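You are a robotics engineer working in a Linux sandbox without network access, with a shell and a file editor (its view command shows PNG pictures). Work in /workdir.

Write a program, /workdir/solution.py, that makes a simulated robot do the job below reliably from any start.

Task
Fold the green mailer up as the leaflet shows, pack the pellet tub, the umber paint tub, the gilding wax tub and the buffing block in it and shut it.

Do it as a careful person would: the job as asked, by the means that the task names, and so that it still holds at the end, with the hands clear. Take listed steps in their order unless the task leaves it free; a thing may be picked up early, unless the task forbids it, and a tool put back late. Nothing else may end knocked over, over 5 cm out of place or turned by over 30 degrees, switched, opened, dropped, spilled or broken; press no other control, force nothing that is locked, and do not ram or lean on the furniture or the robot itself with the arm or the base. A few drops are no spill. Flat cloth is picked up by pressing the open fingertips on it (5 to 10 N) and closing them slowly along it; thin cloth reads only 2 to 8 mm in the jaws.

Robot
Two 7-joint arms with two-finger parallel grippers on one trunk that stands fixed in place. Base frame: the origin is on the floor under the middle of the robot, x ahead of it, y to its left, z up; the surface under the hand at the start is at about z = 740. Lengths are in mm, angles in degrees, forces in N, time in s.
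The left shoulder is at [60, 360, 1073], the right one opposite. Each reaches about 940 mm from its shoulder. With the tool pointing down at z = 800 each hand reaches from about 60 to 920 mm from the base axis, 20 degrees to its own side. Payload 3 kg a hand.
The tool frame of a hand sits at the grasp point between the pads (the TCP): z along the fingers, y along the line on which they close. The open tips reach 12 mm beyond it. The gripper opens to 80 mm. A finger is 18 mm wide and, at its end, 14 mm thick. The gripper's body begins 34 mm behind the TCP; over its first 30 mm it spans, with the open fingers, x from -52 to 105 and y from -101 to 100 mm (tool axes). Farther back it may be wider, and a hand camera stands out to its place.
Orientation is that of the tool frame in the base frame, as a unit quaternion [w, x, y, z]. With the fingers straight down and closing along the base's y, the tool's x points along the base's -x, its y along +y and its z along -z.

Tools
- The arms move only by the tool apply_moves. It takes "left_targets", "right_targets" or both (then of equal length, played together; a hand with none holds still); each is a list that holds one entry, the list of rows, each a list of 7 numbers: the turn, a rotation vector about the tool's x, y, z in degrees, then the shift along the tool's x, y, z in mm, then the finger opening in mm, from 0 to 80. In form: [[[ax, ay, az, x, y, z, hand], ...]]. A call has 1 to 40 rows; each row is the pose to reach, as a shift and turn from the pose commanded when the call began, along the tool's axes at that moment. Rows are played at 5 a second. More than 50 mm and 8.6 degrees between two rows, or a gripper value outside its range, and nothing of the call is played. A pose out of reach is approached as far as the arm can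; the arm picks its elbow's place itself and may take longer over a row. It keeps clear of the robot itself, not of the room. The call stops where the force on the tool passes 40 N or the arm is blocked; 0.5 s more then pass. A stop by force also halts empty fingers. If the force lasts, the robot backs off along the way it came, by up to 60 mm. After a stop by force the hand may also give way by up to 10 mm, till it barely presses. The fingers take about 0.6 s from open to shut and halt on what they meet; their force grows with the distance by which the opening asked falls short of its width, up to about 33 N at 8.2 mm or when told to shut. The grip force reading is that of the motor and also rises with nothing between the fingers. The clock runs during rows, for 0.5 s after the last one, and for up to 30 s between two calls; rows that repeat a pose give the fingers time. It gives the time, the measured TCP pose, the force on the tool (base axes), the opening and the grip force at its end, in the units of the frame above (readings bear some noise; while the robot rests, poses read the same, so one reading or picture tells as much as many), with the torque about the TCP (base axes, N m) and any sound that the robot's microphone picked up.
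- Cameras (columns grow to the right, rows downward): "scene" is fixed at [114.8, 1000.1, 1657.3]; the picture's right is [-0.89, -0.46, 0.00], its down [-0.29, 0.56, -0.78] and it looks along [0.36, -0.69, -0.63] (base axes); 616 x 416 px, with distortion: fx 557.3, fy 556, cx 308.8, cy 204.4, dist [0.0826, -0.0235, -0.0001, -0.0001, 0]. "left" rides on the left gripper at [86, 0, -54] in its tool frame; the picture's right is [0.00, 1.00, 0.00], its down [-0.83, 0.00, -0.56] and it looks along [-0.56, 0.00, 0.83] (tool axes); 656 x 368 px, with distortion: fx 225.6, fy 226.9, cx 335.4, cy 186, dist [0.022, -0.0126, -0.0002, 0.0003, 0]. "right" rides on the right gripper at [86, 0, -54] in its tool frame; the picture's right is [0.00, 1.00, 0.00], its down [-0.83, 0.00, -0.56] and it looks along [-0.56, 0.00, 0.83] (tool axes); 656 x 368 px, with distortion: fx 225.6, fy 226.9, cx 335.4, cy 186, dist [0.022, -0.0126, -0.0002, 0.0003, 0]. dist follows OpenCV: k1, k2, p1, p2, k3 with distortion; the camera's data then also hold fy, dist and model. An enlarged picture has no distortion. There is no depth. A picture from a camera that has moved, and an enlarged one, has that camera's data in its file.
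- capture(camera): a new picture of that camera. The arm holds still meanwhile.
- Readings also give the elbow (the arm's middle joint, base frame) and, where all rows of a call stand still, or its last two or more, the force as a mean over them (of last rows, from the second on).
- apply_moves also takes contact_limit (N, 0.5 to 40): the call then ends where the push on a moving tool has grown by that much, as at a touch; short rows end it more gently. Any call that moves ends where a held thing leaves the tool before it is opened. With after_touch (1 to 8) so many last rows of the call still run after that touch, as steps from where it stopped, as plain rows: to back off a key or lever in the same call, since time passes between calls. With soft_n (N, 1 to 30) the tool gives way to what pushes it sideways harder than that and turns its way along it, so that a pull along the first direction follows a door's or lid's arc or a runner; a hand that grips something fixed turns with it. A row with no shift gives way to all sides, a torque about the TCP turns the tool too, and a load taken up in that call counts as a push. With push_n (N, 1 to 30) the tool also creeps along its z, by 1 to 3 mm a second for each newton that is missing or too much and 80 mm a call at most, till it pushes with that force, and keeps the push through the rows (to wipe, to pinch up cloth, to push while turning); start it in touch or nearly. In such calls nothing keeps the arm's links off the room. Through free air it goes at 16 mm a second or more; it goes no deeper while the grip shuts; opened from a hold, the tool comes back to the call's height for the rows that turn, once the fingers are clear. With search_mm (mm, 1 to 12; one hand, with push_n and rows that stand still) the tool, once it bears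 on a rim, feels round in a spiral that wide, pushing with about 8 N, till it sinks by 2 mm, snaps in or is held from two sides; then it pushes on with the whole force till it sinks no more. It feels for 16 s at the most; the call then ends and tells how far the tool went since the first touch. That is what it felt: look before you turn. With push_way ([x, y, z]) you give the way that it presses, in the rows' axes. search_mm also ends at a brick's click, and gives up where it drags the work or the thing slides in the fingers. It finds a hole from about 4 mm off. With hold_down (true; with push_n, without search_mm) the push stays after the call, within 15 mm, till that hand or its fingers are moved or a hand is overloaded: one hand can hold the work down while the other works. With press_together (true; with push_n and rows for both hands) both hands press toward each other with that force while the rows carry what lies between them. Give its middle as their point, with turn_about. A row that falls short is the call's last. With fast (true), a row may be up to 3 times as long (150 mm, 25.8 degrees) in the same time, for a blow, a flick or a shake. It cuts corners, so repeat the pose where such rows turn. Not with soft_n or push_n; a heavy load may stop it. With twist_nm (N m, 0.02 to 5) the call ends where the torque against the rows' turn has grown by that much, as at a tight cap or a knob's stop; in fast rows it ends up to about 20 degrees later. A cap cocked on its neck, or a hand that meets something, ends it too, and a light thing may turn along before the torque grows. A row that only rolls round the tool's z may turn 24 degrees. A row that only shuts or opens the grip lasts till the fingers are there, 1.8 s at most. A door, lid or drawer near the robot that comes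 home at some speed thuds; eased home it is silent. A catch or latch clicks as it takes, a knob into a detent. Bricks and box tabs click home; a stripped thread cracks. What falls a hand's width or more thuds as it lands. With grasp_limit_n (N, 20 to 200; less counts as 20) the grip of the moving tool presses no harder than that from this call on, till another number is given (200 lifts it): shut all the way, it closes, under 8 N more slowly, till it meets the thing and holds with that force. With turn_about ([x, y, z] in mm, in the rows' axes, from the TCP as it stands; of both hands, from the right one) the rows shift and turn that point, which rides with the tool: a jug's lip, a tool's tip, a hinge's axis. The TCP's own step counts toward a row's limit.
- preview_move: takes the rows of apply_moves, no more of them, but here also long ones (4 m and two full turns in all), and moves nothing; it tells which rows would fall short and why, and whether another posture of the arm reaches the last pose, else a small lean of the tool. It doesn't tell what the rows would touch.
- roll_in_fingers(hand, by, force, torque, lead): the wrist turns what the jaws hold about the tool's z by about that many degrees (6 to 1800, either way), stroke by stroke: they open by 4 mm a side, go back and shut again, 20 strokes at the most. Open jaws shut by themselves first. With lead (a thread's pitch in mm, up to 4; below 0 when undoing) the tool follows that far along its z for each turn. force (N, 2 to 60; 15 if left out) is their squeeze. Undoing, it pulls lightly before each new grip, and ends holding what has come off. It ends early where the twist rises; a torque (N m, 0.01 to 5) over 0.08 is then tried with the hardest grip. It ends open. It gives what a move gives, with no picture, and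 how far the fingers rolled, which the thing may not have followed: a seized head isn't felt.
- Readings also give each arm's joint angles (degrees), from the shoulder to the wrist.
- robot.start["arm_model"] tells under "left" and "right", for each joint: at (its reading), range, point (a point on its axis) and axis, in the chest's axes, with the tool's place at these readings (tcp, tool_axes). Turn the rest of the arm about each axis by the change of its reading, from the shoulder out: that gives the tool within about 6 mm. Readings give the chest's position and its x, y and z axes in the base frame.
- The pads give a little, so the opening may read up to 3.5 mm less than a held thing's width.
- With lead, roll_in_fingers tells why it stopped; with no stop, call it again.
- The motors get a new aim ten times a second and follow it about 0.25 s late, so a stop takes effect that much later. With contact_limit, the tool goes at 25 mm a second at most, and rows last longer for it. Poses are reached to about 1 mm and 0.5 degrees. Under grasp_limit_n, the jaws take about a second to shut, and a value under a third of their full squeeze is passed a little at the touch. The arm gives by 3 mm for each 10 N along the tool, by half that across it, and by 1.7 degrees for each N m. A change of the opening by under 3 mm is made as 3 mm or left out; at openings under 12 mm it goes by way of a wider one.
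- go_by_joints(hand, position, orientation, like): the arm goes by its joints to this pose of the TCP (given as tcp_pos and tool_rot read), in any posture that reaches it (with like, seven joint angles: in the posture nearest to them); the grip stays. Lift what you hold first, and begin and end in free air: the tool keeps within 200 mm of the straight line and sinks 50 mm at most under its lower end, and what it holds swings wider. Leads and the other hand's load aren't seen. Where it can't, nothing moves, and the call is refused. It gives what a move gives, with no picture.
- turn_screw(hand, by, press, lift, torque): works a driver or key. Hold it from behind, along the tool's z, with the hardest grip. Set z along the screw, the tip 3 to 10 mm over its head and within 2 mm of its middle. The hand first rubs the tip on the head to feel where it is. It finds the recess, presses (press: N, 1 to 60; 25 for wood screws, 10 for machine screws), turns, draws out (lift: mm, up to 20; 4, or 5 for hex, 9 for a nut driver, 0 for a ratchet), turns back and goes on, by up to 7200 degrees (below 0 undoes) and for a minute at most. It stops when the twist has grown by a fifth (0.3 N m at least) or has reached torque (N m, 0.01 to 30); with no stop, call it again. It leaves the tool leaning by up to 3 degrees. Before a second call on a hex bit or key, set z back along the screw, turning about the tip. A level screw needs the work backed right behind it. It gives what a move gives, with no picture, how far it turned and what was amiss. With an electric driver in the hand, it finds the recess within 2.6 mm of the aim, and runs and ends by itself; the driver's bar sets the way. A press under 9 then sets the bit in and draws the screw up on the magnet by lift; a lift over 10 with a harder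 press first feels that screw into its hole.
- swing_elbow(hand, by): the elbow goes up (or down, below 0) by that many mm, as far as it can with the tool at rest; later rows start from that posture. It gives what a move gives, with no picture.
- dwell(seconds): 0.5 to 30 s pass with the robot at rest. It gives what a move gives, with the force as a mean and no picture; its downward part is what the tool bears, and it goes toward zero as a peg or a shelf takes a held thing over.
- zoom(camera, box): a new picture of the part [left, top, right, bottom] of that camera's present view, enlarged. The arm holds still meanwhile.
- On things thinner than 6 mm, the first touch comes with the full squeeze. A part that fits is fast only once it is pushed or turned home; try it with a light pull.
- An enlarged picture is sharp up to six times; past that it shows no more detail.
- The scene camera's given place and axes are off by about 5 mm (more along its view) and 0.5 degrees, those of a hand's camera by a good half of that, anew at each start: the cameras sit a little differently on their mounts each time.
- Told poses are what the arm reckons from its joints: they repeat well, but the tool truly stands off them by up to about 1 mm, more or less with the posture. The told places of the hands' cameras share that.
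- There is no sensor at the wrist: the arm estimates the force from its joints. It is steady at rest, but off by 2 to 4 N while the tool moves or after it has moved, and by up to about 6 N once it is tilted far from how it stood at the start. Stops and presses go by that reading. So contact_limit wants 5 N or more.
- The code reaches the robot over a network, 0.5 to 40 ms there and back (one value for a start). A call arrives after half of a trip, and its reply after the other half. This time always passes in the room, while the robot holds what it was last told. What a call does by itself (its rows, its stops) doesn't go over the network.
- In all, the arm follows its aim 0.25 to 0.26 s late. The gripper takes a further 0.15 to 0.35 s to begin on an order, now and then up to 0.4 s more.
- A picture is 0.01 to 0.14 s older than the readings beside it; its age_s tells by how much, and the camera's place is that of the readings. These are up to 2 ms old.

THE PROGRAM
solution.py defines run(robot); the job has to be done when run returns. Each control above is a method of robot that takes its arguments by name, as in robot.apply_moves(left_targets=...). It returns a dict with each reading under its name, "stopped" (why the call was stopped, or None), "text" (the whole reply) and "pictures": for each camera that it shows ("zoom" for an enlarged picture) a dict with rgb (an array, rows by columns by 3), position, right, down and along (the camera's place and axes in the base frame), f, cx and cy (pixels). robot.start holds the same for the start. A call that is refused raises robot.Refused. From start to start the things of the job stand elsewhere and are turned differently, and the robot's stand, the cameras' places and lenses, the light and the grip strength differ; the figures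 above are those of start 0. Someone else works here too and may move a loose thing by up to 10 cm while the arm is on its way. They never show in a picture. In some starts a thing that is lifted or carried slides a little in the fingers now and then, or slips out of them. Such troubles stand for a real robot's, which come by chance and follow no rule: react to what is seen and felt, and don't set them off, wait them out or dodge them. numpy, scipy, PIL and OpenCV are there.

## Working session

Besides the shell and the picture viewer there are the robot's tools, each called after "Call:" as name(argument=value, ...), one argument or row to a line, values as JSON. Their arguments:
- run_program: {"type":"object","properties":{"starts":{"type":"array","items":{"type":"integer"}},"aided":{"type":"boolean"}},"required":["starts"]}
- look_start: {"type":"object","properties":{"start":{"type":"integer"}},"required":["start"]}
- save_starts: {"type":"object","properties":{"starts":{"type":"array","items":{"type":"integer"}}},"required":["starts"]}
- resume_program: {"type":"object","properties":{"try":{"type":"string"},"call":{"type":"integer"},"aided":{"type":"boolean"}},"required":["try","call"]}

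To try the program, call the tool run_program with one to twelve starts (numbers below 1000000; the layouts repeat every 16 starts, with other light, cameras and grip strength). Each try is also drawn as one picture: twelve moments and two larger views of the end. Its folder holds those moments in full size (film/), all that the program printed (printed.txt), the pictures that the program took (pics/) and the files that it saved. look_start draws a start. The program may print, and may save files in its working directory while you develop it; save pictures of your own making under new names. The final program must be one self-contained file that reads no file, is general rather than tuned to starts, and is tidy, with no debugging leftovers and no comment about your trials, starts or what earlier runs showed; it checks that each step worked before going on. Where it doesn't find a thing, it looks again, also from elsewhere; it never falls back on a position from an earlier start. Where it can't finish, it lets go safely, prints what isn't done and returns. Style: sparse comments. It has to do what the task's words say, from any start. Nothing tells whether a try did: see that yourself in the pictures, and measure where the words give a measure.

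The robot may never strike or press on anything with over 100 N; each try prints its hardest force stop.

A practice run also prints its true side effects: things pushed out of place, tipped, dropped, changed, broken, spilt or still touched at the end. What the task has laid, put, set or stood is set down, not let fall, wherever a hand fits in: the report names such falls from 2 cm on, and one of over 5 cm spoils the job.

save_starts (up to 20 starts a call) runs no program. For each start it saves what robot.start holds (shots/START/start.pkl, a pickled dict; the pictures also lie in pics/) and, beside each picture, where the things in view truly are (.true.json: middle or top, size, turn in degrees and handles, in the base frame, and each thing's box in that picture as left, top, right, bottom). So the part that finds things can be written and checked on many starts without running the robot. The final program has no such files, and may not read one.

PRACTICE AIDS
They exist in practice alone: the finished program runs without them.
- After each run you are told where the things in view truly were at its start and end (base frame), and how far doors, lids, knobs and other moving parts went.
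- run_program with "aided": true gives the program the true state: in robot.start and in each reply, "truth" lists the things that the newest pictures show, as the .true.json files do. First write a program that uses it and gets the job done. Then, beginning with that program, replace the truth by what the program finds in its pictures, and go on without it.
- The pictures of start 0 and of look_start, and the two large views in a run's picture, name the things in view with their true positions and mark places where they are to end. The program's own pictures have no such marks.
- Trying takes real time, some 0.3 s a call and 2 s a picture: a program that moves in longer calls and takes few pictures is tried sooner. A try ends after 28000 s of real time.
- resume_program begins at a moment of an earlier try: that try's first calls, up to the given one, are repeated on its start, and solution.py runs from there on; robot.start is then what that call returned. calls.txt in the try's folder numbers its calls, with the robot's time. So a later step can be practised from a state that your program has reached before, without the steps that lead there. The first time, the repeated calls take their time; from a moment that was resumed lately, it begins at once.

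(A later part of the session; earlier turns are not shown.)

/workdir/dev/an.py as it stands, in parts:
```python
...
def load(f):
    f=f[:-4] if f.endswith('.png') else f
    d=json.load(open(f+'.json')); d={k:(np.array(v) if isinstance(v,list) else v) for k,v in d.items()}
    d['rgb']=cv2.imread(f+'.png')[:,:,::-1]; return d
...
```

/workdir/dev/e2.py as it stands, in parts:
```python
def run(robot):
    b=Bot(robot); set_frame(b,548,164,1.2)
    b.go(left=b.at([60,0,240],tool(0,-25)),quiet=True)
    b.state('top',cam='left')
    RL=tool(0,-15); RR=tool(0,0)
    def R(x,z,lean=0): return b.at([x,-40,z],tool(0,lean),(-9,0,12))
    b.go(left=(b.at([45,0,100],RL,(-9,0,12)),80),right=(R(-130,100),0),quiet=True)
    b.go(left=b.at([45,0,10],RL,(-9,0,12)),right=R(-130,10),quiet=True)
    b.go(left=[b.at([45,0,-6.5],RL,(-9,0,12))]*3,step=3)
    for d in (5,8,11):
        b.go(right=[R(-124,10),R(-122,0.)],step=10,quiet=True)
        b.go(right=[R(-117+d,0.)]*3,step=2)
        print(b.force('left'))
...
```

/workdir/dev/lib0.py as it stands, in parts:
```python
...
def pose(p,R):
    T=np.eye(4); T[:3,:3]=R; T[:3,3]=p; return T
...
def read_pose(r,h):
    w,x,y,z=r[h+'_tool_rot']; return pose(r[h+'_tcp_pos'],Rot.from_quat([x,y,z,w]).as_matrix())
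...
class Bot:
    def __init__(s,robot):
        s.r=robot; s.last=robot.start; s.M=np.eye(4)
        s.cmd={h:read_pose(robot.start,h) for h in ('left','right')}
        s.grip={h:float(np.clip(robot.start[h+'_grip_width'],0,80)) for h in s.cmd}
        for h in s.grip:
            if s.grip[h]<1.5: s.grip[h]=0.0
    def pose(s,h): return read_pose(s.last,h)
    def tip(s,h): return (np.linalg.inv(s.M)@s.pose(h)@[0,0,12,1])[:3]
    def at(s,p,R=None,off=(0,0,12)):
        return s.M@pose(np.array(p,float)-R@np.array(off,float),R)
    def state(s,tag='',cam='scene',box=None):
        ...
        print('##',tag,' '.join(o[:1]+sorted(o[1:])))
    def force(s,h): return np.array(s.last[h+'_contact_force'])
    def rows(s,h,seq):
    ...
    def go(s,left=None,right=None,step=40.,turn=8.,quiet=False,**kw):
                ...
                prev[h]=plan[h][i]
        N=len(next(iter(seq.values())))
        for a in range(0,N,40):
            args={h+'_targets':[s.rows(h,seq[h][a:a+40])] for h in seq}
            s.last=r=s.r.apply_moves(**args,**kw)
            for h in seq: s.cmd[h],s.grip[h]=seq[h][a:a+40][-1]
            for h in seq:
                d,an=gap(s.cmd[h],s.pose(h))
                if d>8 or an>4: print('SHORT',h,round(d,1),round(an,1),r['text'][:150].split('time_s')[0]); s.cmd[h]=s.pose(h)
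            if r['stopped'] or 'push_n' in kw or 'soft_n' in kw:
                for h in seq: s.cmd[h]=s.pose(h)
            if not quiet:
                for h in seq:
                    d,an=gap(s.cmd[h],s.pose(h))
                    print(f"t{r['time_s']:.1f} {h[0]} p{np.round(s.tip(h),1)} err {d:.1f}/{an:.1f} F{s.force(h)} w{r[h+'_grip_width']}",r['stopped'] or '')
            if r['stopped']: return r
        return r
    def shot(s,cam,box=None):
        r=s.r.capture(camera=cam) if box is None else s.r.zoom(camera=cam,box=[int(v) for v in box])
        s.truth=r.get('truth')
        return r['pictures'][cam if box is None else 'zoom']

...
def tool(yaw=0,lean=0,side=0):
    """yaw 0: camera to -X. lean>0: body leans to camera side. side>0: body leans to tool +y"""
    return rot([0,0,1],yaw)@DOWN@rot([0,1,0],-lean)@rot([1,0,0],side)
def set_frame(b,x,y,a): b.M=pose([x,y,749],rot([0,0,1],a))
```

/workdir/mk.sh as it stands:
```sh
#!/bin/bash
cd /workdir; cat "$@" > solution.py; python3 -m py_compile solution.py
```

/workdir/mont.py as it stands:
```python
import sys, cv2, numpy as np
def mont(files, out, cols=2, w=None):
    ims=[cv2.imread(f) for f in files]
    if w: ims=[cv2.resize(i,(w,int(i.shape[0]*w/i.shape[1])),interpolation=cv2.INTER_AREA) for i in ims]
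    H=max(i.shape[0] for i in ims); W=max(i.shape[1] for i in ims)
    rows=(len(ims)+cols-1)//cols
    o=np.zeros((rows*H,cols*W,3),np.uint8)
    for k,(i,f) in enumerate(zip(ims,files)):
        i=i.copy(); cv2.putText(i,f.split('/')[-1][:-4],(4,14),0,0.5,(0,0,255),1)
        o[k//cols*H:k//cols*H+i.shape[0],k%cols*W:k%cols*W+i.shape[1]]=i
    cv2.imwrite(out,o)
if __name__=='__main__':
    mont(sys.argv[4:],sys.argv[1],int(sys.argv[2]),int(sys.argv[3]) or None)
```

Call:
run_program(
  starts=[9],
  aided=true,
)

```text
start 9: the program ran to its end; ended at 34 s after 23 calls; force stops 0; side effects: kit board is still touched; kit box is still touched; picture: runs/006_start9/film.png
truly, at the start (base frame, mm): green mailer middle [548.0, 164.0, 750.0], turned -89.0 degrees; pellet tub middle [699.0, 447.0, 764.0], turned -168.0 degrees; green mailer inside top [552.0, 164.0, 752.0], turned -89.0 degrees; umber paint tub middle [690.0, -82.0, 762.0], turned 137.0 degrees; gilding wax tub middle [480.0, -99.0, 760.0], turned 167.0 degrees; buffing block middle [696.0, -161.0, 760.0], turned -86.0 degrees; green mailer left outer wall middle [545.0, 291.0, 750.0], turned to 0.0 degrees (shut 90.0, open 0.0); green mailer left front ear middle [458.0, 283.0, 750.0], turned to -0.0 degrees (shut 90.0, open 0.0); green mailer left wall top middle [544.0, 324.0, 750.0], turned to -0.0 degrees (shut 90.0, open 0.0); green mailer left inner wall middle [543.0, 355.0, 750.0], turned to -0.0 degrees (shut 90.0, open 0.0); green mailer front wall middle [460.0, 162.0, 750.0], turned to 0.0 degrees (shut 90.0, open 0.0); green mailer left back ear middle [632.0, 287.0, 750.0], turned to 0.0 degrees (shut 90.0, open 0.0); green mailer right inner wall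 middle [552.0, -28.0, 750.0], turned to -0.0 degrees (shut 90.0, open 0.0); green mailer back wall middle [636.0, 166.0, 750.0], turned to -0.0 degrees (shut 90.0, open 0.0); packing board middle [639.0, 166.0, 744.0], turned -89.0 degrees; green mailer right wall top middle [551.0, 4.0, 750.0], turned to -0.0 degrees (shut 90.0, open 0.0)
truly, at the end (base frame, mm): green mailer middle [550.0, 163.0, 750.0], turned -89.0 degrees; pellet tub middle [700.0, 447.0, 764.0], turned -168.0 degrees; green mailer inside top [554.0, 163.0, 752.0], turned -89.0 degrees; umber paint tub middle [691.0, -82.0, 762.0], turned 137.0 degrees; gilding wax tub middle [480.0, -99.0, 760.0], turned 167.0 degrees; buffing block middle [697.0, -161.0, 760.0], turned -86.0 degrees; green mailer back wall middle [638.0, 165.0, 750.0], turned to 0.0 degrees (shut 90.0, open 0.0); packing board middle [640.0, 166.0, 744.0], turned -89.0 degrees; green mailer front wall middle [463.0, 161.0, 751.0], turned to 0.2 degrees (shut 90.0, open 0.0); green mailer right front ear middle [466.0, 40.0, 751.0], turned to 0.0 degrees (shut 90.0, open 0.0); green mailer right back ear middle [640.0, 44.0, 750.0], turned to 0.0 degrees (shut 90.0, open 0.0); green mailer left back ear middle [634.0, 286.0, 750.0], turned to 0.0 degrees (shut 90.0, open 0.0); green mailer right outer wall middle [553.0, 36.0, 750.0], turned to 0.0 degrees (shut 90.0, open 0.0); green mailer left outer wall middle [547.0, 291.0, 750.0], turned to 0.0 degrees (shut 90.0, open 0.0); green mailer lid middle [725.0, 167.0, 750.0], turned to -0.0 degrees (shut 90.0, open 0.0); green mailer right wall top middle [554.0, 3.0, 750.0], turned to -0.0 degrees (shut 90.0, open 0.0)
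truly, parts that move: green mailer left outer wall turns from 90 (shut) to 0 (open) degrees: 0 at the start, 0 to 0 on the way, 0 at the end; green mailer left front ear turns from 90 (shut) to 0 (open) degrees: -0 at the start, -0 to -0 on the way, 0 at the end; green mailer left wall top turns from 90 (shut) to 0 (open) degrees: -0 at the start, -0 to -0 on the way, -0 at the end; green mailer left inner wall turns from 90 (shut) to 0 (open) degrees: -0 at the start, -0 to -0 on the way, -0 at the end; green mailer front wall turns from 90 (shut) to 0 (open) degrees: 0 at the start, 0 to 0.2 on the way, 0.2 at the end; green mailer left back ear turns from 90 (shut) to 0 (open) degrees: 0 at the start, 0 to 0 on the way, 0 at the end; green mailer right inner wall turns from 90 (shut) to 0 (open) degrees: -0 at the start, -0 to -0 on the way, -0 at the end; green mailer back wall turns from 90 (shut) to 0 (open) degrees: -0 at the start, -0 to -0 on the way, 0 at the end
## top M[548.0, 164.0, 750.0] y1.0 t0
SHORT left 13.4 1.0 
SHORT right 49.3 0.2 
SHORT left 9.0 0.1 
t7.4 l p[36.9 -0.2  4.8] err 0.0/0.0 F[-8.1  2.8 23.6] w80.0 
t10.6 r p[-124.8  -40.1    0.3] err 3.8/0.2 F[-4.1  0.   1.4] w0.0 
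[-5.6  2.2 22. ]
t11.9 r p[-124.3  -40.     1.8] err 3.3/0.2 F[-1.8 -0.3  0.8] w0.0 
## 2 M[550.0, 163.0, 750.0] y1.0 t0
t13.6 r p[-123.   -39.7    4.2] err 2.2/0.2 F[-1.3  0.   0.3] w0.0 
## 4 M[550.0, 163.0, 750.0] y1.0 t0
t15.7 r p[-123.1  -40.1    7. ] err 2.9/0.2 F[ 0.  -1.6  0.5] w0.0 
## 8 M[550.0, 163.0, 750.0] y1.0 t0
t17.0 r p[-123.1  -40.1    7. ] err 8.0/0.2 F[ 0.  -1.7  0.6] w0.0 
## 14 M[550.0, 163.0, 750.0] y1.0 t0
SHORT right 10.7 0.2 
t20.6 r p[-128.4  -37.7    0.4] err 0.0/0.0 F[-15.6  -1.9  17.5] w0.0 
[-2.2  1.5 19.5]
SHORT right 8.8 0.1 
t21.9 r p[-126.2  -37.5    0.4] err 0.0/0.0 F[-14.9  -3.   17.7] w0.0 
## 2 M[550.0, 163.0, 750.0] y1.0 t0
SHORT right 9.3 0.1 
t23.3 r p[-126.   -37.5    0.4] err 0.0/0.0 F[-12.7  -2.1  16.6] w0.0 
## 4 M[550.0, 163.0, 750.0] y1.0 t0
SHORT right 11.7 0.1 
t24.6 r p[-126.   -37.5    0.4] err 0.0/0.0 F[-12.7  -2.1  16.6] w0.0 
## 8 M[550.0, 163.0, 750.0] y1.0 t0
SHORT right 16.8 0.1 
t25.9 r p[-126.   -37.5    0.4] err 0.0/0.0 F[-12.6  -2.2  16.4] w0.0 
## 14 M[550.0, 163.0, 750.0] y1.0 t0
SHORT right 11.0 0.1 
t28.7 r p[-125.8  -41.9    0.2] err 0.0/0.0 F[-13.4  -8.3  21. ] w0.0 
[-1.6  1.3 19.5]
SHORT right 10.4 0.1 
t30.1 r p[-125.1  -41.4    0.2] err 0.0/0.0 F[-12.3  -4.3  19.3] w0.0 
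## 2 M[550.0, 163.0, 750.0] y1.0 t0
SHORT right 11.0 0.1 
t31.2 r p[-125.1  -41.4    0.2] err 0.0/0.0 F[-12.3  -4.1  19.6] w0.0 
## 4 M[550.0, 163.0, 750.0] y1.0 t0
SHORT right 13.2 0.1 
t32.5 r p[-125.1  -41.4    0.2] err 0.0/0.0 F[-12.2  -4.1  19.4] w0.0 
## 8 M[550.0, 163.0, 750.0] y1.0 t0
SHORT right 18.0 0.1 
t33.8 r p[-125.   -41.4    0.2] err 0.0/0.0 F[-12.2  -4.1  19.4] w0.0 
## 14 M[550.0, 163.0, 750.0] y1.0 t0
```

```bash
cd /workdir; python3 - <<'E'
s=open('/workdir/dev/lib0.py').read()
s=s.replace("""                if d>8 or an>4: print('SHORT',h,round(d,1),round(an,1),r['text'][:150].split('time_s')[0]); s.cmd[h]=s.pose(h)
""","""                if (d>6+0.5*np.linalg.norm(s.force(h)) or an>6) and 'push_n' not in kw and not r['stopped']: print('SHORT',h,round(d,1),round(an,1)); s.cmd[h]=s.pose(h)
            extra=[l for l in r['text'].split('\\n') if not l.startswith(('time_s','left_','right_','chest','left joints','right joints'))]
            if extra: print('  >>',' | '.join(extra)[:400])
""")
open('/workdir/dev/lib0.py','w').write(s)
s=open('/workdir/dev/e2.py').read()
s=s.replace("RL=tool(0,-15)","RL=tool(0,-32)").replace("[45,0,","[50,0,").replace("-6.5]","-6]")
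open('/workdir/dev/e2.py','w').write(s)
E
./mk.sh dev/lib0.py dev/e2.py
```

```text
(no output)
```

Call:
run_program(
  starts=[9],
  aided=true,
)

```text
start 9: the program ran to its end; ended at 38 s after 23 calls; force stops 1, the hardest at 40 N; side effects: kit box is still touched; picture: runs/007_start9/film.png
truly, at the start (base frame, mm): green mailer middle [548.0, 164.0, 750.0], turned -89.0 degrees; pellet tub middle [699.0, 447.0, 764.0], turned -168.0 degrees; green mailer inside top [552.0, 164.0, 752.0], turned -89.0 degrees; umber paint tub middle [690.0, -82.0, 762.0], turned 137.0 degrees; gilding wax tub middle [480.0, -99.0, 760.0], turned 167.0 degrees; buffing block middle [696.0, -161.0, 760.0], turned -86.0 degrees; green mailer left outer wall middle [545.0, 291.0, 750.0], turned to 0.0 degrees (shut 90.0, open 0.0); green mailer left front ear middle [458.0, 283.0, 750.0], turned to -0.0 degrees (shut 90.0, open 0.0); green mailer left wall top middle [544.0, 324.0, 750.0], turned to -0.0 degrees (shut 90.0, open 0.0); green mailer left inner wall middle [543.0, 355.0, 750.0], turned to -0.0 degrees (shut 90.0, open 0.0); green mailer front wall middle [460.0, 162.0, 750.0], turned to 0.0 degrees (shut 90.0, open 0.0); green mailer left back ear middle [632.0, 287.0, 750.0], turned to 0.0 degrees (shut 90.0, open 0.0); green mailer right inner wall middle [552.0, -28.0, 750.0], turned to -0.0 degrees (shut 90.0, open 0.0); green mailer back wall middle [636.0, 166.0, 750.0], turned to -0.0 degrees (shut 90.0, open 0.0); packing board middle [639.0, 166.0, 744.0], turned -89.0 degrees; green mailer right wall top middle [551.0, 4.0, 750.0], turned to -0.0 degrees (shut 90.0, open 0.0)
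truly, at the end (base frame, mm): green mailer middle [558.0, 163.0, 750.0], turned -88.0 degrees; pellet tub middle [699.0, 447.0, 764.0], turned -168.0 degrees; green mailer inside top [562.0, 164.0, 752.0], turned -88.0 degrees; umber paint tub middle [690.0, -82.0, 762.0], turned 137.0 degrees; gilding wax tub middle [480.0, -99.0, 760.0], turned 167.0 degrees; buffing block middle [696.0, -161.0, 760.0], turned -86.0 degrees; packing board middle [639.0, 166.0, 744.0], turned -89.0 degrees; green mailer back wall middle [646.0, 167.0, 750.0], turned to -0.0 degrees (shut 90.0, open 0.0); green mailer front wall middle [470.0, 160.0, 751.0], turned to 0.4 degrees (shut 90.0, open 0.0); green mailer right front ear middle [476.0, 39.0, 751.0], turned to 0.0 degrees (shut 90.0, open 0.0); green mailer right back ear middle [650.0, 46.0, 751.0], turned to 0.0 degrees (shut 90.0, open 0.0); green mailer left back ear middle [639.0, 288.0, 751.0], turned to 0.0 degrees (shut 90.0, open 0.0); green mailer lid middle [732.0, 171.0, 750.0], turned to 0.0 degrees (shut 90.0, open 0.0); green mailer right outer wall middle [563.0, 36.0, 750.0], turned to 0.0 degrees (shut 90.0, open 0.0); green mailer left outer wall middle [552.0, 291.0, 750.0], turned to 0.0 degrees (shut 90.0, open 0.0); green mailer left front ear middle [466.0, 281.0, 751.0], turned to 0.0 degrees (shut 90.0, open 0.0)
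truly, parts that move: green mailer left outer wall turns from 90 (shut) to 0 (open) degrees: 0 at the start, 0 to 0 on the way, 0 at the end; green mailer left front ear turns from 90 (shut) to 0 (open) degrees: -0 at the start, -0 to -0 on the way, 0 at the end; green mailer left wall top turns from 90 (shut) to 0 (open) degrees: -0 at the start, -0 to -0 on the way, -0 at the end; green mailer left inner wall turns from 90 (shut) to 0 (open) degrees: -0 at the start, -0 to -0 on the way, -0 at the end; green mailer front wall turns from 90 (shut) to 0 (open) degrees: 0 at the start, 0 to 1.9 on the way, 0.4 at the end; green mailer left back ear turns from 90 (shut) to 0 (open) degrees: 0 at the start, 0 to 0 on the way, 0 at the end; green mailer right inner wall turns from 90 (shut) to 0 (open) degrees: -0 at the start, -0 to -0 on the way, -0 at the end; green mailer back wall turns from 90 (shut) to 0 (open) degrees: -0 at the start, -0 to 0.4 on the way, -0 at the end
y1.0 t0
t7.3 l p[43.1 -0.3  7. ] err 8.3/0.3 F[-6.6  0.2 19.6] w80.0 
t10.3 r p[-124.   -40.8    0.5] err 3.0/0.4 F[-7.2 -0.9  2.3] w0.0 
[-2.   0.2 19. ]
t11.6 r p[-123.8  -40.8    0.7] err 3.2/0.2 F[-5.3  0.7 -0.1] w0.0 
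## 2 M[550.0, 163.0, 750.0] y1.0 t0
t12.9 r p[-123.6  -41.     2.4] err 3.3/0.4 F[-7.  -0.1 -0.3] w0.0 
## 4 M[550.0, 163.0, 750.0] y1.0 t0 FW=2
  >> stops so far: 1, the hardest at 40 N | stopped in row 5 (left hand): the force on the tool passed its limit at 40 N (the readings are from after the stop); the commanded pose is now the measured one
t14.4 r p[-123.1  -40.7    4.4] err 0.0/0.0 F[-0.3  0.3 -0.7] w0.0 stopped in row 5 (left hand): the force on the tool passed its limit at 40 N (the readings are from after the stop); the commanded pose is now the measured one
## 8 M[550.0, 163.0, 750.0] y1.0 t0 FW=1
  >> stops so far: 1, the hardest at 40 N
t17.3 r p[-120.   -40.3   15. ] err 1.1/0.4 F[ 1.3 -0.1 -0.1] w0.0 
## 14 M[550.0, 163.0, 750.0] y1.0 t0 FW=1
  >> stops so far: 1, the hardest at 40 N
  >> stops so far: 1, the hardest at 40 N
t20.9 r p[-118.6  -40.     0.4] err 0.7/0.4 F[-1.7 -1.   0.4] w0.0 
[ 1.3 -1.   1.7]
  >> stops so far: 1, the hardest at 40 N
t22.2 r p[-118.6  -40.     2.6] err 0.8/0.4 F[-0.1 -2.2  0. ] w0.0 
## 2 M[555.0, 163.0, 750.0] y2.0 t0
  >> stops so far: 1, the hardest at 40 N
t23.7 r p[-117.6  -39.4    5.2] err 1.3/0.4 F[-1.   0.3 -1.1] w0.0 
## 4 M[555.0, 163.0, 750.0] y2.0 t0
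  >> stops so far: 1, the hardest at 40 N
t25.4 r p[-117.8  -40.1    8.4] err 0.4/0.4 F[ 0.8 -0.2 -1.8] w0.0 
## 8 M[555.0, 163.0, 750.0] y2.0 t0
  >> stops so far: 1, the hardest at 40 N
t27.6 r p[-116.9  -40.1   14.8] err 0.8/0.4 F[-0.1  0.7 -1.2] w0.0 
## 14 M[555.0, 163.0, 750.0] y2.0 t0
  >> stops so far: 1, the hardest at 40 N
  >> stops so far: 1, the hardest at 40 N
t31.4 r p[-115.2  -40.     0.3] err 0.3/0.5 F[-1.6 -0.1  0.9] w0.0 
[ 1.2 -1.2  1.5]
  >> stops so far: 1, the hardest at 40 N
t32.7 r p[-115.2  -39.9    2.5] err 0.5/0.4 F[-1.1 -0.3  0.9] w0.0 
## 2 M[558.0, 163.0, 751.0] y2.0 t0
  >> stops so far: 1, the hardest at 40 N
t34.0 r p[-115.1  -39.9    4.7] err 0.7/0.4 F[-1.5 -0.1  0.6] w0.0 
## 4 M[558.0, 163.0, 750.0] y2.0 t0
  >> stops so far: 1, the hardest at 40 N
t35.8 r p[-115.1  -39.8    8.2] err 0.6/0.4 F[-1.5 -1.9  0.2] w0.0 
## 8 M[558.0, 163.0, 750.0] y2.0 t0
  >> stops so far: 1, the hardest at 40 N
t37.9 r p[-113.8  -40.2   14.4] err 0.5/0.4 F[-0.1 -0.4  0.6] w0.0 
## 14 M[558.0, 163.0, 750.0] y2.0 t0
```

```bash
cd /workdir; ls runs/007_start9/film; python3 mont.py pics/a.png 2 0 runs/007_start9/film/0[34]*.png; head -8 runs/007_start9/printed.txt | cut -c1-300
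```

```text
00_0s.png
01_5s.png
02_5s.png
03_10s.png
04_17s.png
05_17s.png
06_24s.png
07_24s.png
08_29s.png
09_34s.png
10_34s.png
11_38s.png
## top M[548.0, 164.0, 750.0] y1.0 t0
t7.3 l p[43.1 -0.3  7. ] err 8.3/0.3 F[-6.6  0.2 19.6] w80.0 
t10.3 r p[-124.   -40.8    0.5] err 3.0/0.4 F[-7.2 -0.9  2.3] w0.0 
[-2.   0.2 19. ]
t11.6 r p[-123.8  -40.8    0.7] err 3.2/0.2 F[-5.3  0.7 -0.1] w0.0 
## 2 M[550.0, 163.0, 750.0] y1.0 t0
t12.9 r p[-123.6  -41.     2.4] err 3.3/0.4 F[-7.  -0.1 -0.3] w0.0 
## 4 M[550.0, 163.0, 750.0] y1.0 t0 FW=2
```

View /workdir/pics/a.png

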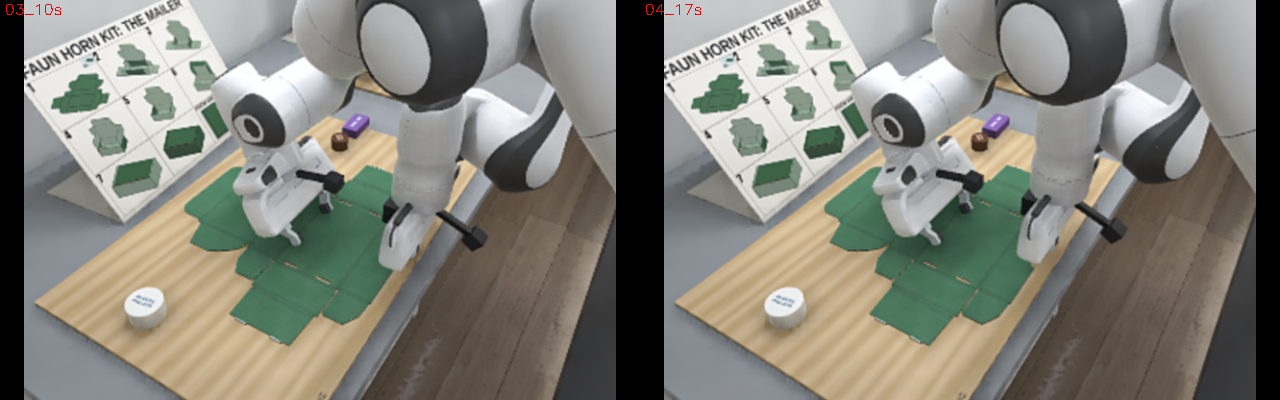

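```bash
cd /workdir; cat > dev/kin.py <<'E'

class Kin:
    def __init__(s,start,h):
        m=start['arm_model'][h]; C=np.array(start['chest axes']).T; c=np.array(start['chest position'])
        s.q0=np.array(m['at']); s.lim=np.array(m['range'])
        s.P=P=np.array(m['point'])@C.T+c; A=np.array(m['axis'])@C.T; s.A=A=A/np.linalg.norm(A,axis=1)[:,None]
        s.T0=T=read_pose(start,h)
        W=P[4]; f=A[4]*np.sign(A[4]@(W-P[3])); n=A[5]
        b=[(2,P[0]+(P[2]-P[0])*t,65) for t in np.linspace(0,.8,5)]
        b+=[(3,P[3]+A[3]*t,62) for t in (-55,0,55)]
        b+=[(4,W-f*t,57) for t in (340,300,260,220)]
        b+=[(4,W-f*t+n*o,r) for t,o,r in ((180,35,50),(140,65,40),(100,80,35),(60,85,35),(0,80,48))]
        b+=[(5,W+n*o,50) for o in (-5,40)]
        up=-T[:3,2]
        b+=[(5,T[:3,3]+up*t,47) for t in (175,210,230)]+[(5,(W+T[:3,3]+up*207)/2,50)]
        b+=[(6,T[:3,3]+up*t,46) for t in (125,150)]
        loc=[((0,y,z),r) for y in (-78,-52,-26,0,26,52,78) for z,r in ((-57,26),(-82,29))]+[((-36,0,-64),25),((95,0,-66),21),((60,0,-83),8)]
        loc+=[((-40,-45,-128),30),((0,75,-112),22)]
        b+=[(6,T[:3,:3]@p+T[:3,3],r) for p,r in loc]
        s.link=np.array([k for k,_,_ in b]); s.C=np.array([p for _,p,_ in b]); s.r=np.array([r for *_,r in b],float)
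    def chain(s,q):
        T=np.eye(4); out=[]
        for a,p,d in zip(s.A,s.P,np.radians(q-s.q0)):
            R=cv2.Rodrigues(a*d)[0]; T=T@pose(p-R@p,R); out.append(T)
        return np.array(out)
    def balls(s,q):
        G=s.chain(q)[s.link]; return np.einsum('nij,nj->ni',G[:,:3,:3],s.C)+G[:,:3,3]
    def ik(s,T,q,it=60):
        q=np.array(q,float)
        for _ in range(it):
            G=s.chain(q); E=G[-1]@s.T0
            e=np.r_[(T[:3,3]-E[:3,3])/300,cv2.Rodrigues(T[:3,:3]@E[:3,:3].T)[0].ravel()]
            if np.abs(e).max()<5e-4: return q,True
            a=np.einsum('nij,nj->ni',G[:,:3,:3],s.A); p=np.einsum('nij,nj->ni',G[:,:3,:3],s.P)+G[:,:3,3]
            J=np.vstack([np.cross(a,E[:3,3]-p).T/300,a.T])
            e*=min(1,.15/np.linalg.norm(e))
            q=np.clip(q+np.degrees(J.T@np.linalg.solve(J@J.T+1e-3*np.eye(6),e)),s.lim[:,0]+2,s.lim[:,1]-2)
        return q,False
def clearance(kl,ql,kr,qr):
    d=np.linalg.norm(kl.balls(ql)[:,None]-kr.balls(qr)[None],axis=2)-kl.r[:,None]-kr.r[None]
    i,j=np.unravel_index(d.argmin(),d.shape); return round(d.min()),f'{kl.link[i]+1}{kr.link[j]+1}'
E
python3 - <<'E'
s=open('/workdir/dev/lib0.py').read()
s=s.replace("s.M=np.eye(4)","s.M=np.eye(4); s.k={h:Kin(robot.start,h) for h in ('left','right')}")
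s=s.replace("""w{r[h+'_grip_width']}",r['stopped'] or '')""","""w{r[h+'_grip_width']:.0f} c{s.clear()}",'STOP' if r['stopped'] else '')""")
s=s.replace("    def force(s,h)","    def q(s,h): return np.array(s.last[h+'_joint angles'])\n    def clear(s): return '%d/%s'%clearance(s.k['left'],s.q('left'),s.k['right'],s.q('right'))\n    def force(s,h)")
s=s.replace("""            if extra: print""","""            extra=[l for l in extra if not l.startswith('stops so far')]
            if extra: print""")
s=s.replace("""            if r['stopped'] or 'push_n' in kw or 'soft_n' in kw:
                for h in seq:""","""            if r['stopped'] or 'push_n' in kw or 'soft_n' in kw:
                for h in (s.cmd if r['stopped'] and 'force on the tool' in r['stopped'] else seq):""")
open('/workdir/dev/lib0.py','w').write(s+open('/workdir/dev/kin.py').read())
E
rm dev/kin.py
cat > tmp.py <<'E'
from dev.an import *
st=pickle.load(open('shots/9/start.pkl','rb'))
class R: start=st
b=Bot(R); set_frame(b,548,164,1.2)
def test(L,Rr):
    ql,o1=b.k['left'].ik(L,b.q('left')); qr,o2=b.k['right'].ik(Rr,b.q('right'))
    print(o1,o2,clearance(b.k['left'],ql,b.k['right'],qr),ql.round(),qr.round())
test(b.at([50,0,0],tool(0,-32),(-9,0,12)),b.at([-117,-40,0],tool(0,0),(-9,0,12)))
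test(b.at([45,0,0],tool(0,-15),(-9,0,12)),b.at([-117,-40,0],tool(0,0),(-9,0,12)))
test(b.at([0,190,0],tool(-90)),b.at([-68,-60,35],tool(0,0)))
for l in (20,30,40):
  test(b.at([0,0,0],tool(-90,l)),b.at([-130,-30,0],tool(90,l)))
  test(b.at([0,0,0],tool(-90,l)),b.at([-126,-30,0],tool(0,0)))
  test(b.at([0,0,0],tool(-90,l)),b.at([-126,-30,0],tool(0,0,-15)))
E
python3 tmp.py
```

```text
True True (65, '77') [11. 48.  8. 92.  4. 71. 16.] [ 44.  39.   8. 113. -11.  28.  59.]
True True (27, '77') [ 12.  38.   8. 111.   0.  45.  19.] [ 44.  39.   8. 113. -11.  28.  59.]
True True (75, '77') [ -5.  27.   4. 138.  -8.  15. -83.] [ 39.  37.   9. 109.  -9.  34.  53.]
True True (4, '77') [  -6.   34.   25.  132.   28.   12. -101.] [ 24.  43.  25. 122. -14.   5. -36.]
True True (-9, '77') [  -6.   34.   25.  132.   28.   12. -101.] [ 45.  40.   8. 111. -11.  29.  60.]
True True (-7, '77') [  -6.   34.   25.  132.   28.   12. -101.] [ 37.  39.  15. 120.   5.  11.  42.]
True True (40, '77') [  -7.   34.   25.  130.   55.   19. -128.] [ 15.  47.  33. 125.  -8.  -5. -48.]
True True (-8, '77') [  -7.   34.   25.  130.   55.   19. -128.] [ 45.  40.   8. 111. -11.  29.  60.]
True True (-3, '77') [  -7.   34.   25.  130.   55.   19. -128.] [ 37.  39.  15. 120.   5.  11.  42.]
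True True (62, '77') [  -1.   34.   16.  127.   73.   32. -145.] [  3.  57.  43. 127.  -6. -13. -61.]
True True (-5, '77') [  -1.   34.   16.  127.   73.   32. -145.] [ 45.  40.   8. 111. -11.  29.  60.]
True True (5, '77') [  -1.   34.   16.  127.   73.   32. -145.] [ 37.  39.  15. 120.   5.  11.  42.]
```

```bash
cd /workdir; cat >> dev/lib0.py <<'E'
def ang(b,name):
    v=[t['now'] for t in b.last['truth'] if t['name']=='green mailer '+name]
    return v[0] if v else None
def true_frame(b):
    t=[t for t in b.last['truth'] if t['name']=='green mailer'][0]
    set_frame(b,t['centre'][0],t['centre'][1],t['yaw']+90)
E
cat > dev/e2.py <<'E'

def run(robot):
    b=Bot(robot); set_frame(b,548,164,1.2)
    b.go(left=b.at([60,0,240],tool(0,-25)),quiet=True)
    b.state('top',cam='left')
    RL=tool(0,0)
    def R(x,z,lean=0): return b.at([x,-20,z],tool(0,lean),(-9,0,12))
    b.go(left=(b.at([140,0,100],RL),80),right=(R(-130,100),0),quiet=True)
    b.go(left=b.at([140,0,10],RL),right=R(-130,10),quiet=True)
    b.go(left=[b.at([140,0,-4],RL)]*3,step=3)
    for f in (6,9,13):
        true_frame(b)
        b.go(right=[R(-124,10),R(-121,0.5)],step=10,quiet=True)
        b.go(right=[None]*8,push_n=f,push_way=[-1,0,0])
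        print(b.force('left'))
        for a in (3,3,5,8):
            b.go(right=pose([0,0,a],np.eye(3))@b.cmd['right'],step=1,push_n=f,push_way=[-1,0,0])
            b.state(a,cam=None)
            if ang(b,'front wall')+ang(b,'back wall')<0.5 and b.tip('right')[2]>5: break
        else: break
E
./mk.sh dev/lib0.py dev/e2.py
```

```text
(no output)
```

Call:
run_program(
  starts=[9],
  aided=true,
)

```text
start 9: the program ran to its end; ended at 23 s after 16 calls; force stops 0; side effects: kit box front is still touched; kit box lid is still touched; picture: runs/008_start9/film.png
truly, at the start (base frame, mm): green mailer middle [548.0, 164.0, 750.0], turned -89.0 degrees; pellet tub middle [699.0, 447.0, 764.0], turned -168.0 degrees; green mailer inside top [552.0, 164.0, 752.0], turned -89.0 degrees; umber paint tub middle [690.0, -82.0, 762.0], turned 137.0 degrees; gilding wax tub middle [480.0, -99.0, 760.0], turned 167.0 degrees; buffing block middle [696.0, -161.0, 760.0], turned -86.0 degrees; green mailer left outer wall middle [545.0, 291.0, 750.0], turned to 0.0 degrees (shut 90.0, open 0.0); green mailer left front ear middle [458.0, 283.0, 750.0], turned to -0.0 degrees (shut 90.0, open 0.0); green mailer left wall top middle [544.0, 324.0, 750.0], turned to -0.0 degrees (shut 90.0, open 0.0); green mailer left inner wall middle [543.0, 355.0, 750.0], turned to -0.0 degrees (shut 90.0, open 0.0); green mailer front wall middle [460.0, 162.0, 750.0], turned to 0.0 degrees (shut 90.0, open 0.0); green mailer left back ear middle [632.0, 287.0, 750.0], turned to 0.0 degrees (shut 90.0, open 0.0); green mailer right inner wall middle [552.0, -28.0, 750.0], turned to -0.0 degrees (shut 90.0, open 0.0); green mailer back wall middle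 [636.0, 166.0, 750.0], turned to -0.0 degrees (shut 90.0, open 0.0); packing board middle [639.0, 166.0, 744.0], turned -89.0 degrees; green mailer right wall top middle [551.0, 4.0, 750.0], turned to -0.0 degrees (shut 90.0, open 0.0)
truly, at the end (base frame, mm): green mailer middle [553.0, 164.0, 758.0], turned -89.0 degrees; pellet tub middle [699.0, 447.0, 764.0], turned -168.0 degrees; green mailer inside top [557.0, 164.0, 759.0], turned -89.0 degrees; umber paint tub middle [690.0, -82.0, 762.0], turned 137.0 degrees; gilding wax tub middle [480.0, -99.0, 760.0], turned 167.0 degrees; buffing block middle [696.0, -161.0, 760.0], turned -86.0 degrees; green mailer lid middle [727.0, 167.0, 750.0], turned to 2.3 degrees (shut 90.0, open 0.0); green mailer front wall middle [466.0, 162.0, 765.0], turned to -0.0 degrees (shut 90.0, open 0.0); green mailer back wall middle [641.0, 165.0, 752.0], turned to 2.6 degrees (shut 90.0, open 0.0); packing board middle [639.0, 166.0, 744.0], turned -89.0 degrees; green mailer right front ear middle [469.0, 41.0, 765.0], turned to 0.0 degrees (shut 90.0, open 0.0); green mailer right lid wing middle [731.0, 59.0, 750.0], turned to 0.0 degrees (shut 90.0, open 0.0); green mailer left lid wing middle [726.0, 275.0, 750.0], turned to 0.0 degrees (shut 90.0, open 0.0); green mailer tuck flap middle [810.0, 169.0, 750.0], turned to 0.0 degrees (shut 90.0, open 0.0); green mailer right back ear middle [642.0, 44.0, 752.0], turned to 0.0 degrees (shut 90.0, open 0.0); green mailer left back ear middle [637.0, 286.0, 752.0], turned to 0.0 degrees (shut 90.0, open 0.0)
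truly, parts that move: green mailer left outer wall turns from 90 (shut) to 0 (open) degrees: 0 at the start, 0 to 0 on the way, 0 at the end; green mailer left front ear turns from 90 (shut) to 0 (open) degrees: -0 at the start, -0 to -0 on the way, -0 at the end; green mailer left wall top turns from 90 (shut) to 0 (open) degrees: -0 at the start, -0 to -0 on the way, -0 at the end; green mailer left inner wall turns from 90 (shut) to 0 (open) degrees: -0 at the start, -0 to -0 on the way, -0 at the end; green mailer front wall turns from 90 (shut) to 0 (open) degrees: 0 at the start, 0 to 0 on the way, -0 at the end; green mailer left back ear turns from 90 (shut) to 0 (open) degrees: 0 at the start, 0 to 0 on the way, 0 at the end; green mailer right inner wall turns from 90 (shut) to 0 (open) degrees: -0 at the start, -0 to -0 on the way, -0 at the end; green mailer back wall turns from 90 (shut) to 0 (open) degrees: -0 at the start, -0.1 to 2.6 on the way, 2.6 at the end
## top M[548.0, 164.0, 750.0] y1.0 t0
t7.2 l p[140.5  -0.4   2.5] err 6.5/0.3 F[-4.8  1.7 13. ] w80 c91/56 
t10.2 r p[-123.8  -20.4    0.4] err 0.0/0.0 F[-5.9 -0.3  0.5] w0 c89/66 
[-1.7  0.9 13.2]
t11.3 r p[-123.9  -20.4    2.5] err 0.0/0.0 F[-4.8  0.3 -0.7] w0 c89/66 
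## 3 M[550.0, 163.0, 751.0] y1.0 t1
t12.5 r p[-123.1  -20.3    5.7] err 0.0/0.0 F[-5.8 -0.5 -0.4] w0 c88/56 
## 3 M[551.0, 163.0, 753.0] y1.0 t1 BW=1 L=1
t14.0 r p[-120.4  -19.8   11.5] err 0.0/0.0 F[-0.2  0.6 -0.6] w0 c83/56 
## 5 M[551.0, 163.0, 751.0] y1.0 t0
t17.0 r p[-125.   -20.3    0.6] err 0.0/0.0 F[-7.1  0.3  3.9] w0 c87/66 
[ 3.1  0.4 11.2]
t18.1 r p[-124.6  -20.4    1.8] err 0.0/0.0 F[-8.8 -0.3  0.3] w0 c87/66 
## 3 M[552.0, 163.0, 751.0] y1.0 t0
t19.3 r p[-124.2  -20.3    5. ] err 0.0/0.0 F[-8.6 -1.2  0. ] w0 c87/66 
## 3 M[552.0, 164.0, 752.0] y1.0 t1 BW=1 L=1
t20.8 r p[-123.8  -20.4   10.9] err 0.0/0.0 F[-9.  -0.1 -2.2] w0 c83/56 
## 5 M[553.0, 164.0, 755.0] y1.0 t3 BW=2 L=2
t22.9 r p[-123.3  -20.4   17.8] err 0.0/0.0 F[-9.1 -0.1 -0.4] w0 c77/56 
## 8 M[553.0, 164.0, 758.0] y1.0 t5 BW=3 L=2
```

```bash
cd /workdir; cat > dev/e2.py <<'E'

def run(robot):
    b=Bot(robot); set_frame(b,548,164,1.2)
    b.go(left=b.at([60,0,240],tool(0,-25)),quiet=True)
    b.state('top',cam='left')
    RL=tool(0,-32); o=(-9,0,12)
    def R(x,z,lean=0): return b.at([x,-20,z],tool(0,lean),(-9,0,12))
    b.go(left=(b.at([45,0,100],RL,o),80),right=(R(-130,100),0),quiet=True)
    b.go(left=b.at([45,0,10],RL,o),right=R(-130,10),quiet=True)
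    b.go(left=[b.at([45,0,-4.5],RL,o)]*3,step=3)
    b.go(right=[R(-124,10),R(-121,0.5)],step=10,quiet=True)
    b.go(right=[None]*8,push_n=10,push_way=[-1,0,0])
    for a in (8,8,8):
        b.go(right=pose([0,0,a],np.eye(3))@b.cmd['right'],step=2,push_n=10,push_way=[-1,0,0])
        b.state(a,cam=None); print(b.force('left'))
    if ang(b,'front wall')<10: return
    b.go(right=[R(-130,25)]*3,step=10,quiet=True)
    b.state('rel',cam=None)
    for A in (45,70,90,110,130):
        c,s=np.cos(np.radians(A)),np.sin(np.radians(A))
        ln=np.clip(A-70,0,45)
        x,z=-59-40*c-1.5*s,1.5+40*s-1.5*c
        if A<60: x,z=-59-58*c,20
        b.go(right=[R(-130,8),R(-110,8,ln),R(-100,z*.8,ln),R(x,z,ln)]+[R(x,z,ln)]*2,step=5)
        b.state('push',cam=None)
        b.go(right=[R(-100,z,ln),R(-130,15)]+[R(-130,15)]*2,step=10,quiet=True)
        b.state('rel',cam=None)
    b.last=robot.dwell(seconds=5); b.state('wait',cam=None)
    b.last=robot.dwell(seconds=30); b.state('wait',cam=None)
E
./mk.sh dev/lib0.py dev/e2.py
```

```text
(no output)
```

Call:
run_program(
  starts=[9],
  aided=true,
)

```text
start 9: the program ran to its end; ended at 15 s after 10 calls; force stops 0; side effects: kit box is still touched; picture: runs/009_start9/film.png
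truly, at the start (base frame, mm): green mailer middle [548.0, 164.0, 750.0], turned -89.0 degrees; pellet tub middle [699.0, 447.0, 764.0], turned -168.0 degrees; green mailer inside top [552.0, 164.0, 752.0], turned -89.0 degrees; umber paint tub middle [690.0, -82.0, 762.0], turned 137.0 degrees; gilding wax tub middle [480.0, -99.0, 760.0], turned 167.0 degrees; buffing block middle [696.0, -161.0, 760.0], turned -86.0 degrees; green mailer left outer wall middle [545.0, 291.0, 750.0], turned to 0.0 degrees (shut 90.0, open 0.0); green mailer left front ear middle [458.0, 283.0, 750.0], turned to -0.0 degrees (shut 90.0, open 0.0); green mailer left wall top middle [544.0, 324.0, 750.0], turned to -0.0 degrees (shut 90.0, open 0.0); green mailer left inner wall middle [543.0, 355.0, 750.0], turned to -0.0 degrees (shut 90.0, open 0.0); green mailer front wall middle [460.0, 162.0, 750.0], turned to 0.0 degrees (shut 90.0, open 0.0); green mailer left back ear middle [632.0, 287.0, 750.0], turned to 0.0 degrees (shut 90.0, open 0.0); green mailer right inner wall middle [552.0, -28.0, 750.0], turned to -0.0 degrees (shut 90.0, open 0.0); green mailer back wall middle [636.0, 166.0, 750.0], turned to -0.0 degrees (shut 90.0, open 0.0); packing board middle [639.0, 166.0, 744.0], turned -89.0 degrees; green mailer right wall top middle [551.0, 4.0, 750.0], turned to -0.0 degrees (shut 90.0, open 0.0)
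truly, at the end (base frame, mm): green mailer middle [553.0, 164.0, 750.0], turned -89.0 degrees; pellet tub middle [699.0, 447.0, 764.0], turned -168.0 degrees; green mailer inside top [557.0, 164.0, 752.0], turned -89.0 degrees; umber paint tub middle [690.0, -82.0, 762.0], turned 137.0 degrees; gilding wax tub middle [480.0, -99.0, 760.0], turned 167.0 degrees; buffing block middle [696.0, -161.0, 760.0], turned -86.0 degrees; green mailer front wall middle [465.0, 162.0, 751.0], turned to 0.6 degrees (shut 90.0, open 0.0); green mailer back wall middle [641.0, 166.0, 750.0], turned to 0.0 degrees (shut 90.0, open 0.0); packing board middle [639.0, 166.0, 744.0], turned -89.0 degrees; green mailer right front ear middle [469.0, 41.0, 751.0], turned to 0.0 degrees (shut 90.0, open 0.0); green mailer right back ear middle [643.0, 45.0, 750.0], turned to 0.0 degrees (shut 90.0, open 0.0); green mailer left back ear middle [637.0, 287.0, 750.0], turned to 0.0 degrees (shut 90.0, open 0.0); green mailer lid middle [728.0, 168.0, 750.0], turned to -0.0 degrees (shut 90.0, open 0.0); green mailer right outer wall middle [556.0, 36.0, 750.0], turned to 0.0 degrees (shut 90.0, open 0.0); green mailer left outer wall middle [550.0, 291.0, 751.0], turned to 0.0 degrees (shut 90.0, open 0.0); green mailer left front ear middle [464.0, 283.0, 751.0], turned to 0.0 degrees (shut 90.0, open 0.0)
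truly, parts that move: green mailer left outer wall turns from 90 (shut) to 0 (open) degrees: 0 at the start, 0 to 0 on the way, 0 at the end; green mailer left front ear turns from 90 (shut) to 0 (open) degrees: -0 at the start, -0 to -0 on the way, 0 at the end; green mailer left wall top turns from 90 (shut) to 0 (open) degrees: -0 at the start, -0 to -0 on the way, -0 at the end; green mailer left inner wall turns from 90 (shut) to 0 (open) degrees: -0 at the start, -0 to -0 on the way, -0 at the end; green mailer front wall turns from 90 (shut) to 0 (open) degrees: 0 at the start, 0 to 5 on the way, 0.6 at the end; green mailer left back ear turns from 90 (shut) to 0 (open) degrees: 0 at the start, 0 to 0 on the way, 0 at the end; green mailer right inner wall turns from 90 (shut) to 0 (open) degrees: -0 at the start, -0 to -0 on the way, -0 at the end; green mailer back wall turns from 90 (shut) to 0 (open) degrees: -0 at the start, -0 to -0 on the way, 0 at the end
## top M[548.0, 164.0, 750.0] y1.0 t0
t8.4 l p[37.4 -0.7  7.1] err 6.9/0.2 F[-6.3  2.9 20.2] w80 c65/77 
t11.5 r p[-121.8  -19.1    0.4] err 0.0/0.0 F[-9.  -0.9  1.7] w0 c53/77 
t12.8 r p[-120.4  -19.7    6.9] err 0.0/0.0 F[-8.8 -0.7 -1.2] w0 c50/77 
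## 8 M[553.0, 164.0, 751.0] y1.0 t0 FW=5
[ 4.3 -0.3 12.6]
t14.1 r p[-111.2  -19.9   17.2] err 0.0/0.0 F[-0.7 -1.8 -0.7] w0 c39/77 
## 8 M[553.0, 164.0, 750.0] y1.0 t0 FW=1
[ 4.1 -0.2 13. ]
t15.4 r p[-103.6  -20.4   25.1] err 0.0/0.0 F[-1.1 -1.2  0.1] w0 c29/77 
## 8 M[553.0, 164.0, 750.0] y1.0 t0 FW=1
[ 4.  -0.6 13.1]
```

```bash
cd /workdir
cat > dev/e2.py <<'E'

def run(robot):
    b=Bot(robot); set_frame(b,548,164,1.2)
    b.go(left=b.at([60,0,240],tool(0,-25)),quiet=True)
    b.state('top',cam='left')
    # left hand, tool y along +X: inner finger is the +y one
    def L(x,z,t,w): return (b.at([x,40,z],tool(-90,0,t),(0,w/2+14,12)),w)
    print(tool(-90,0,10))
    x0=-119+76+14
    b.go(left=L(x0,40,2,76),quiet=True)
    b.go(left=[L(x0,8,2,76),L(x0,-3,2,76),L(x0,-3,2,76)],step=4)
    b.go(left=[L(x0,-3,2,70)]*4); print(b.last['left_grip_force'],b.last['left_torque'])
    b.state('sq',cam=None)
    for t,w in ((5,70),(9,67),(14,67),(19,64),(24,61),(28,55)):
        b.go(left=[L(x0,-3,t,w)]*2,turn=2); print(b.last['left_grip_force'],b.last['left_torque'])
        b.state(t,cam=None)
    b.shot('left')
    b.go(left=[L(x0,-3,28,80)]*4)
    b.state('rel',cam=None)
E
./mk.sh dev/lib0.py dev/e2.py
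```

```text
(no output)
```

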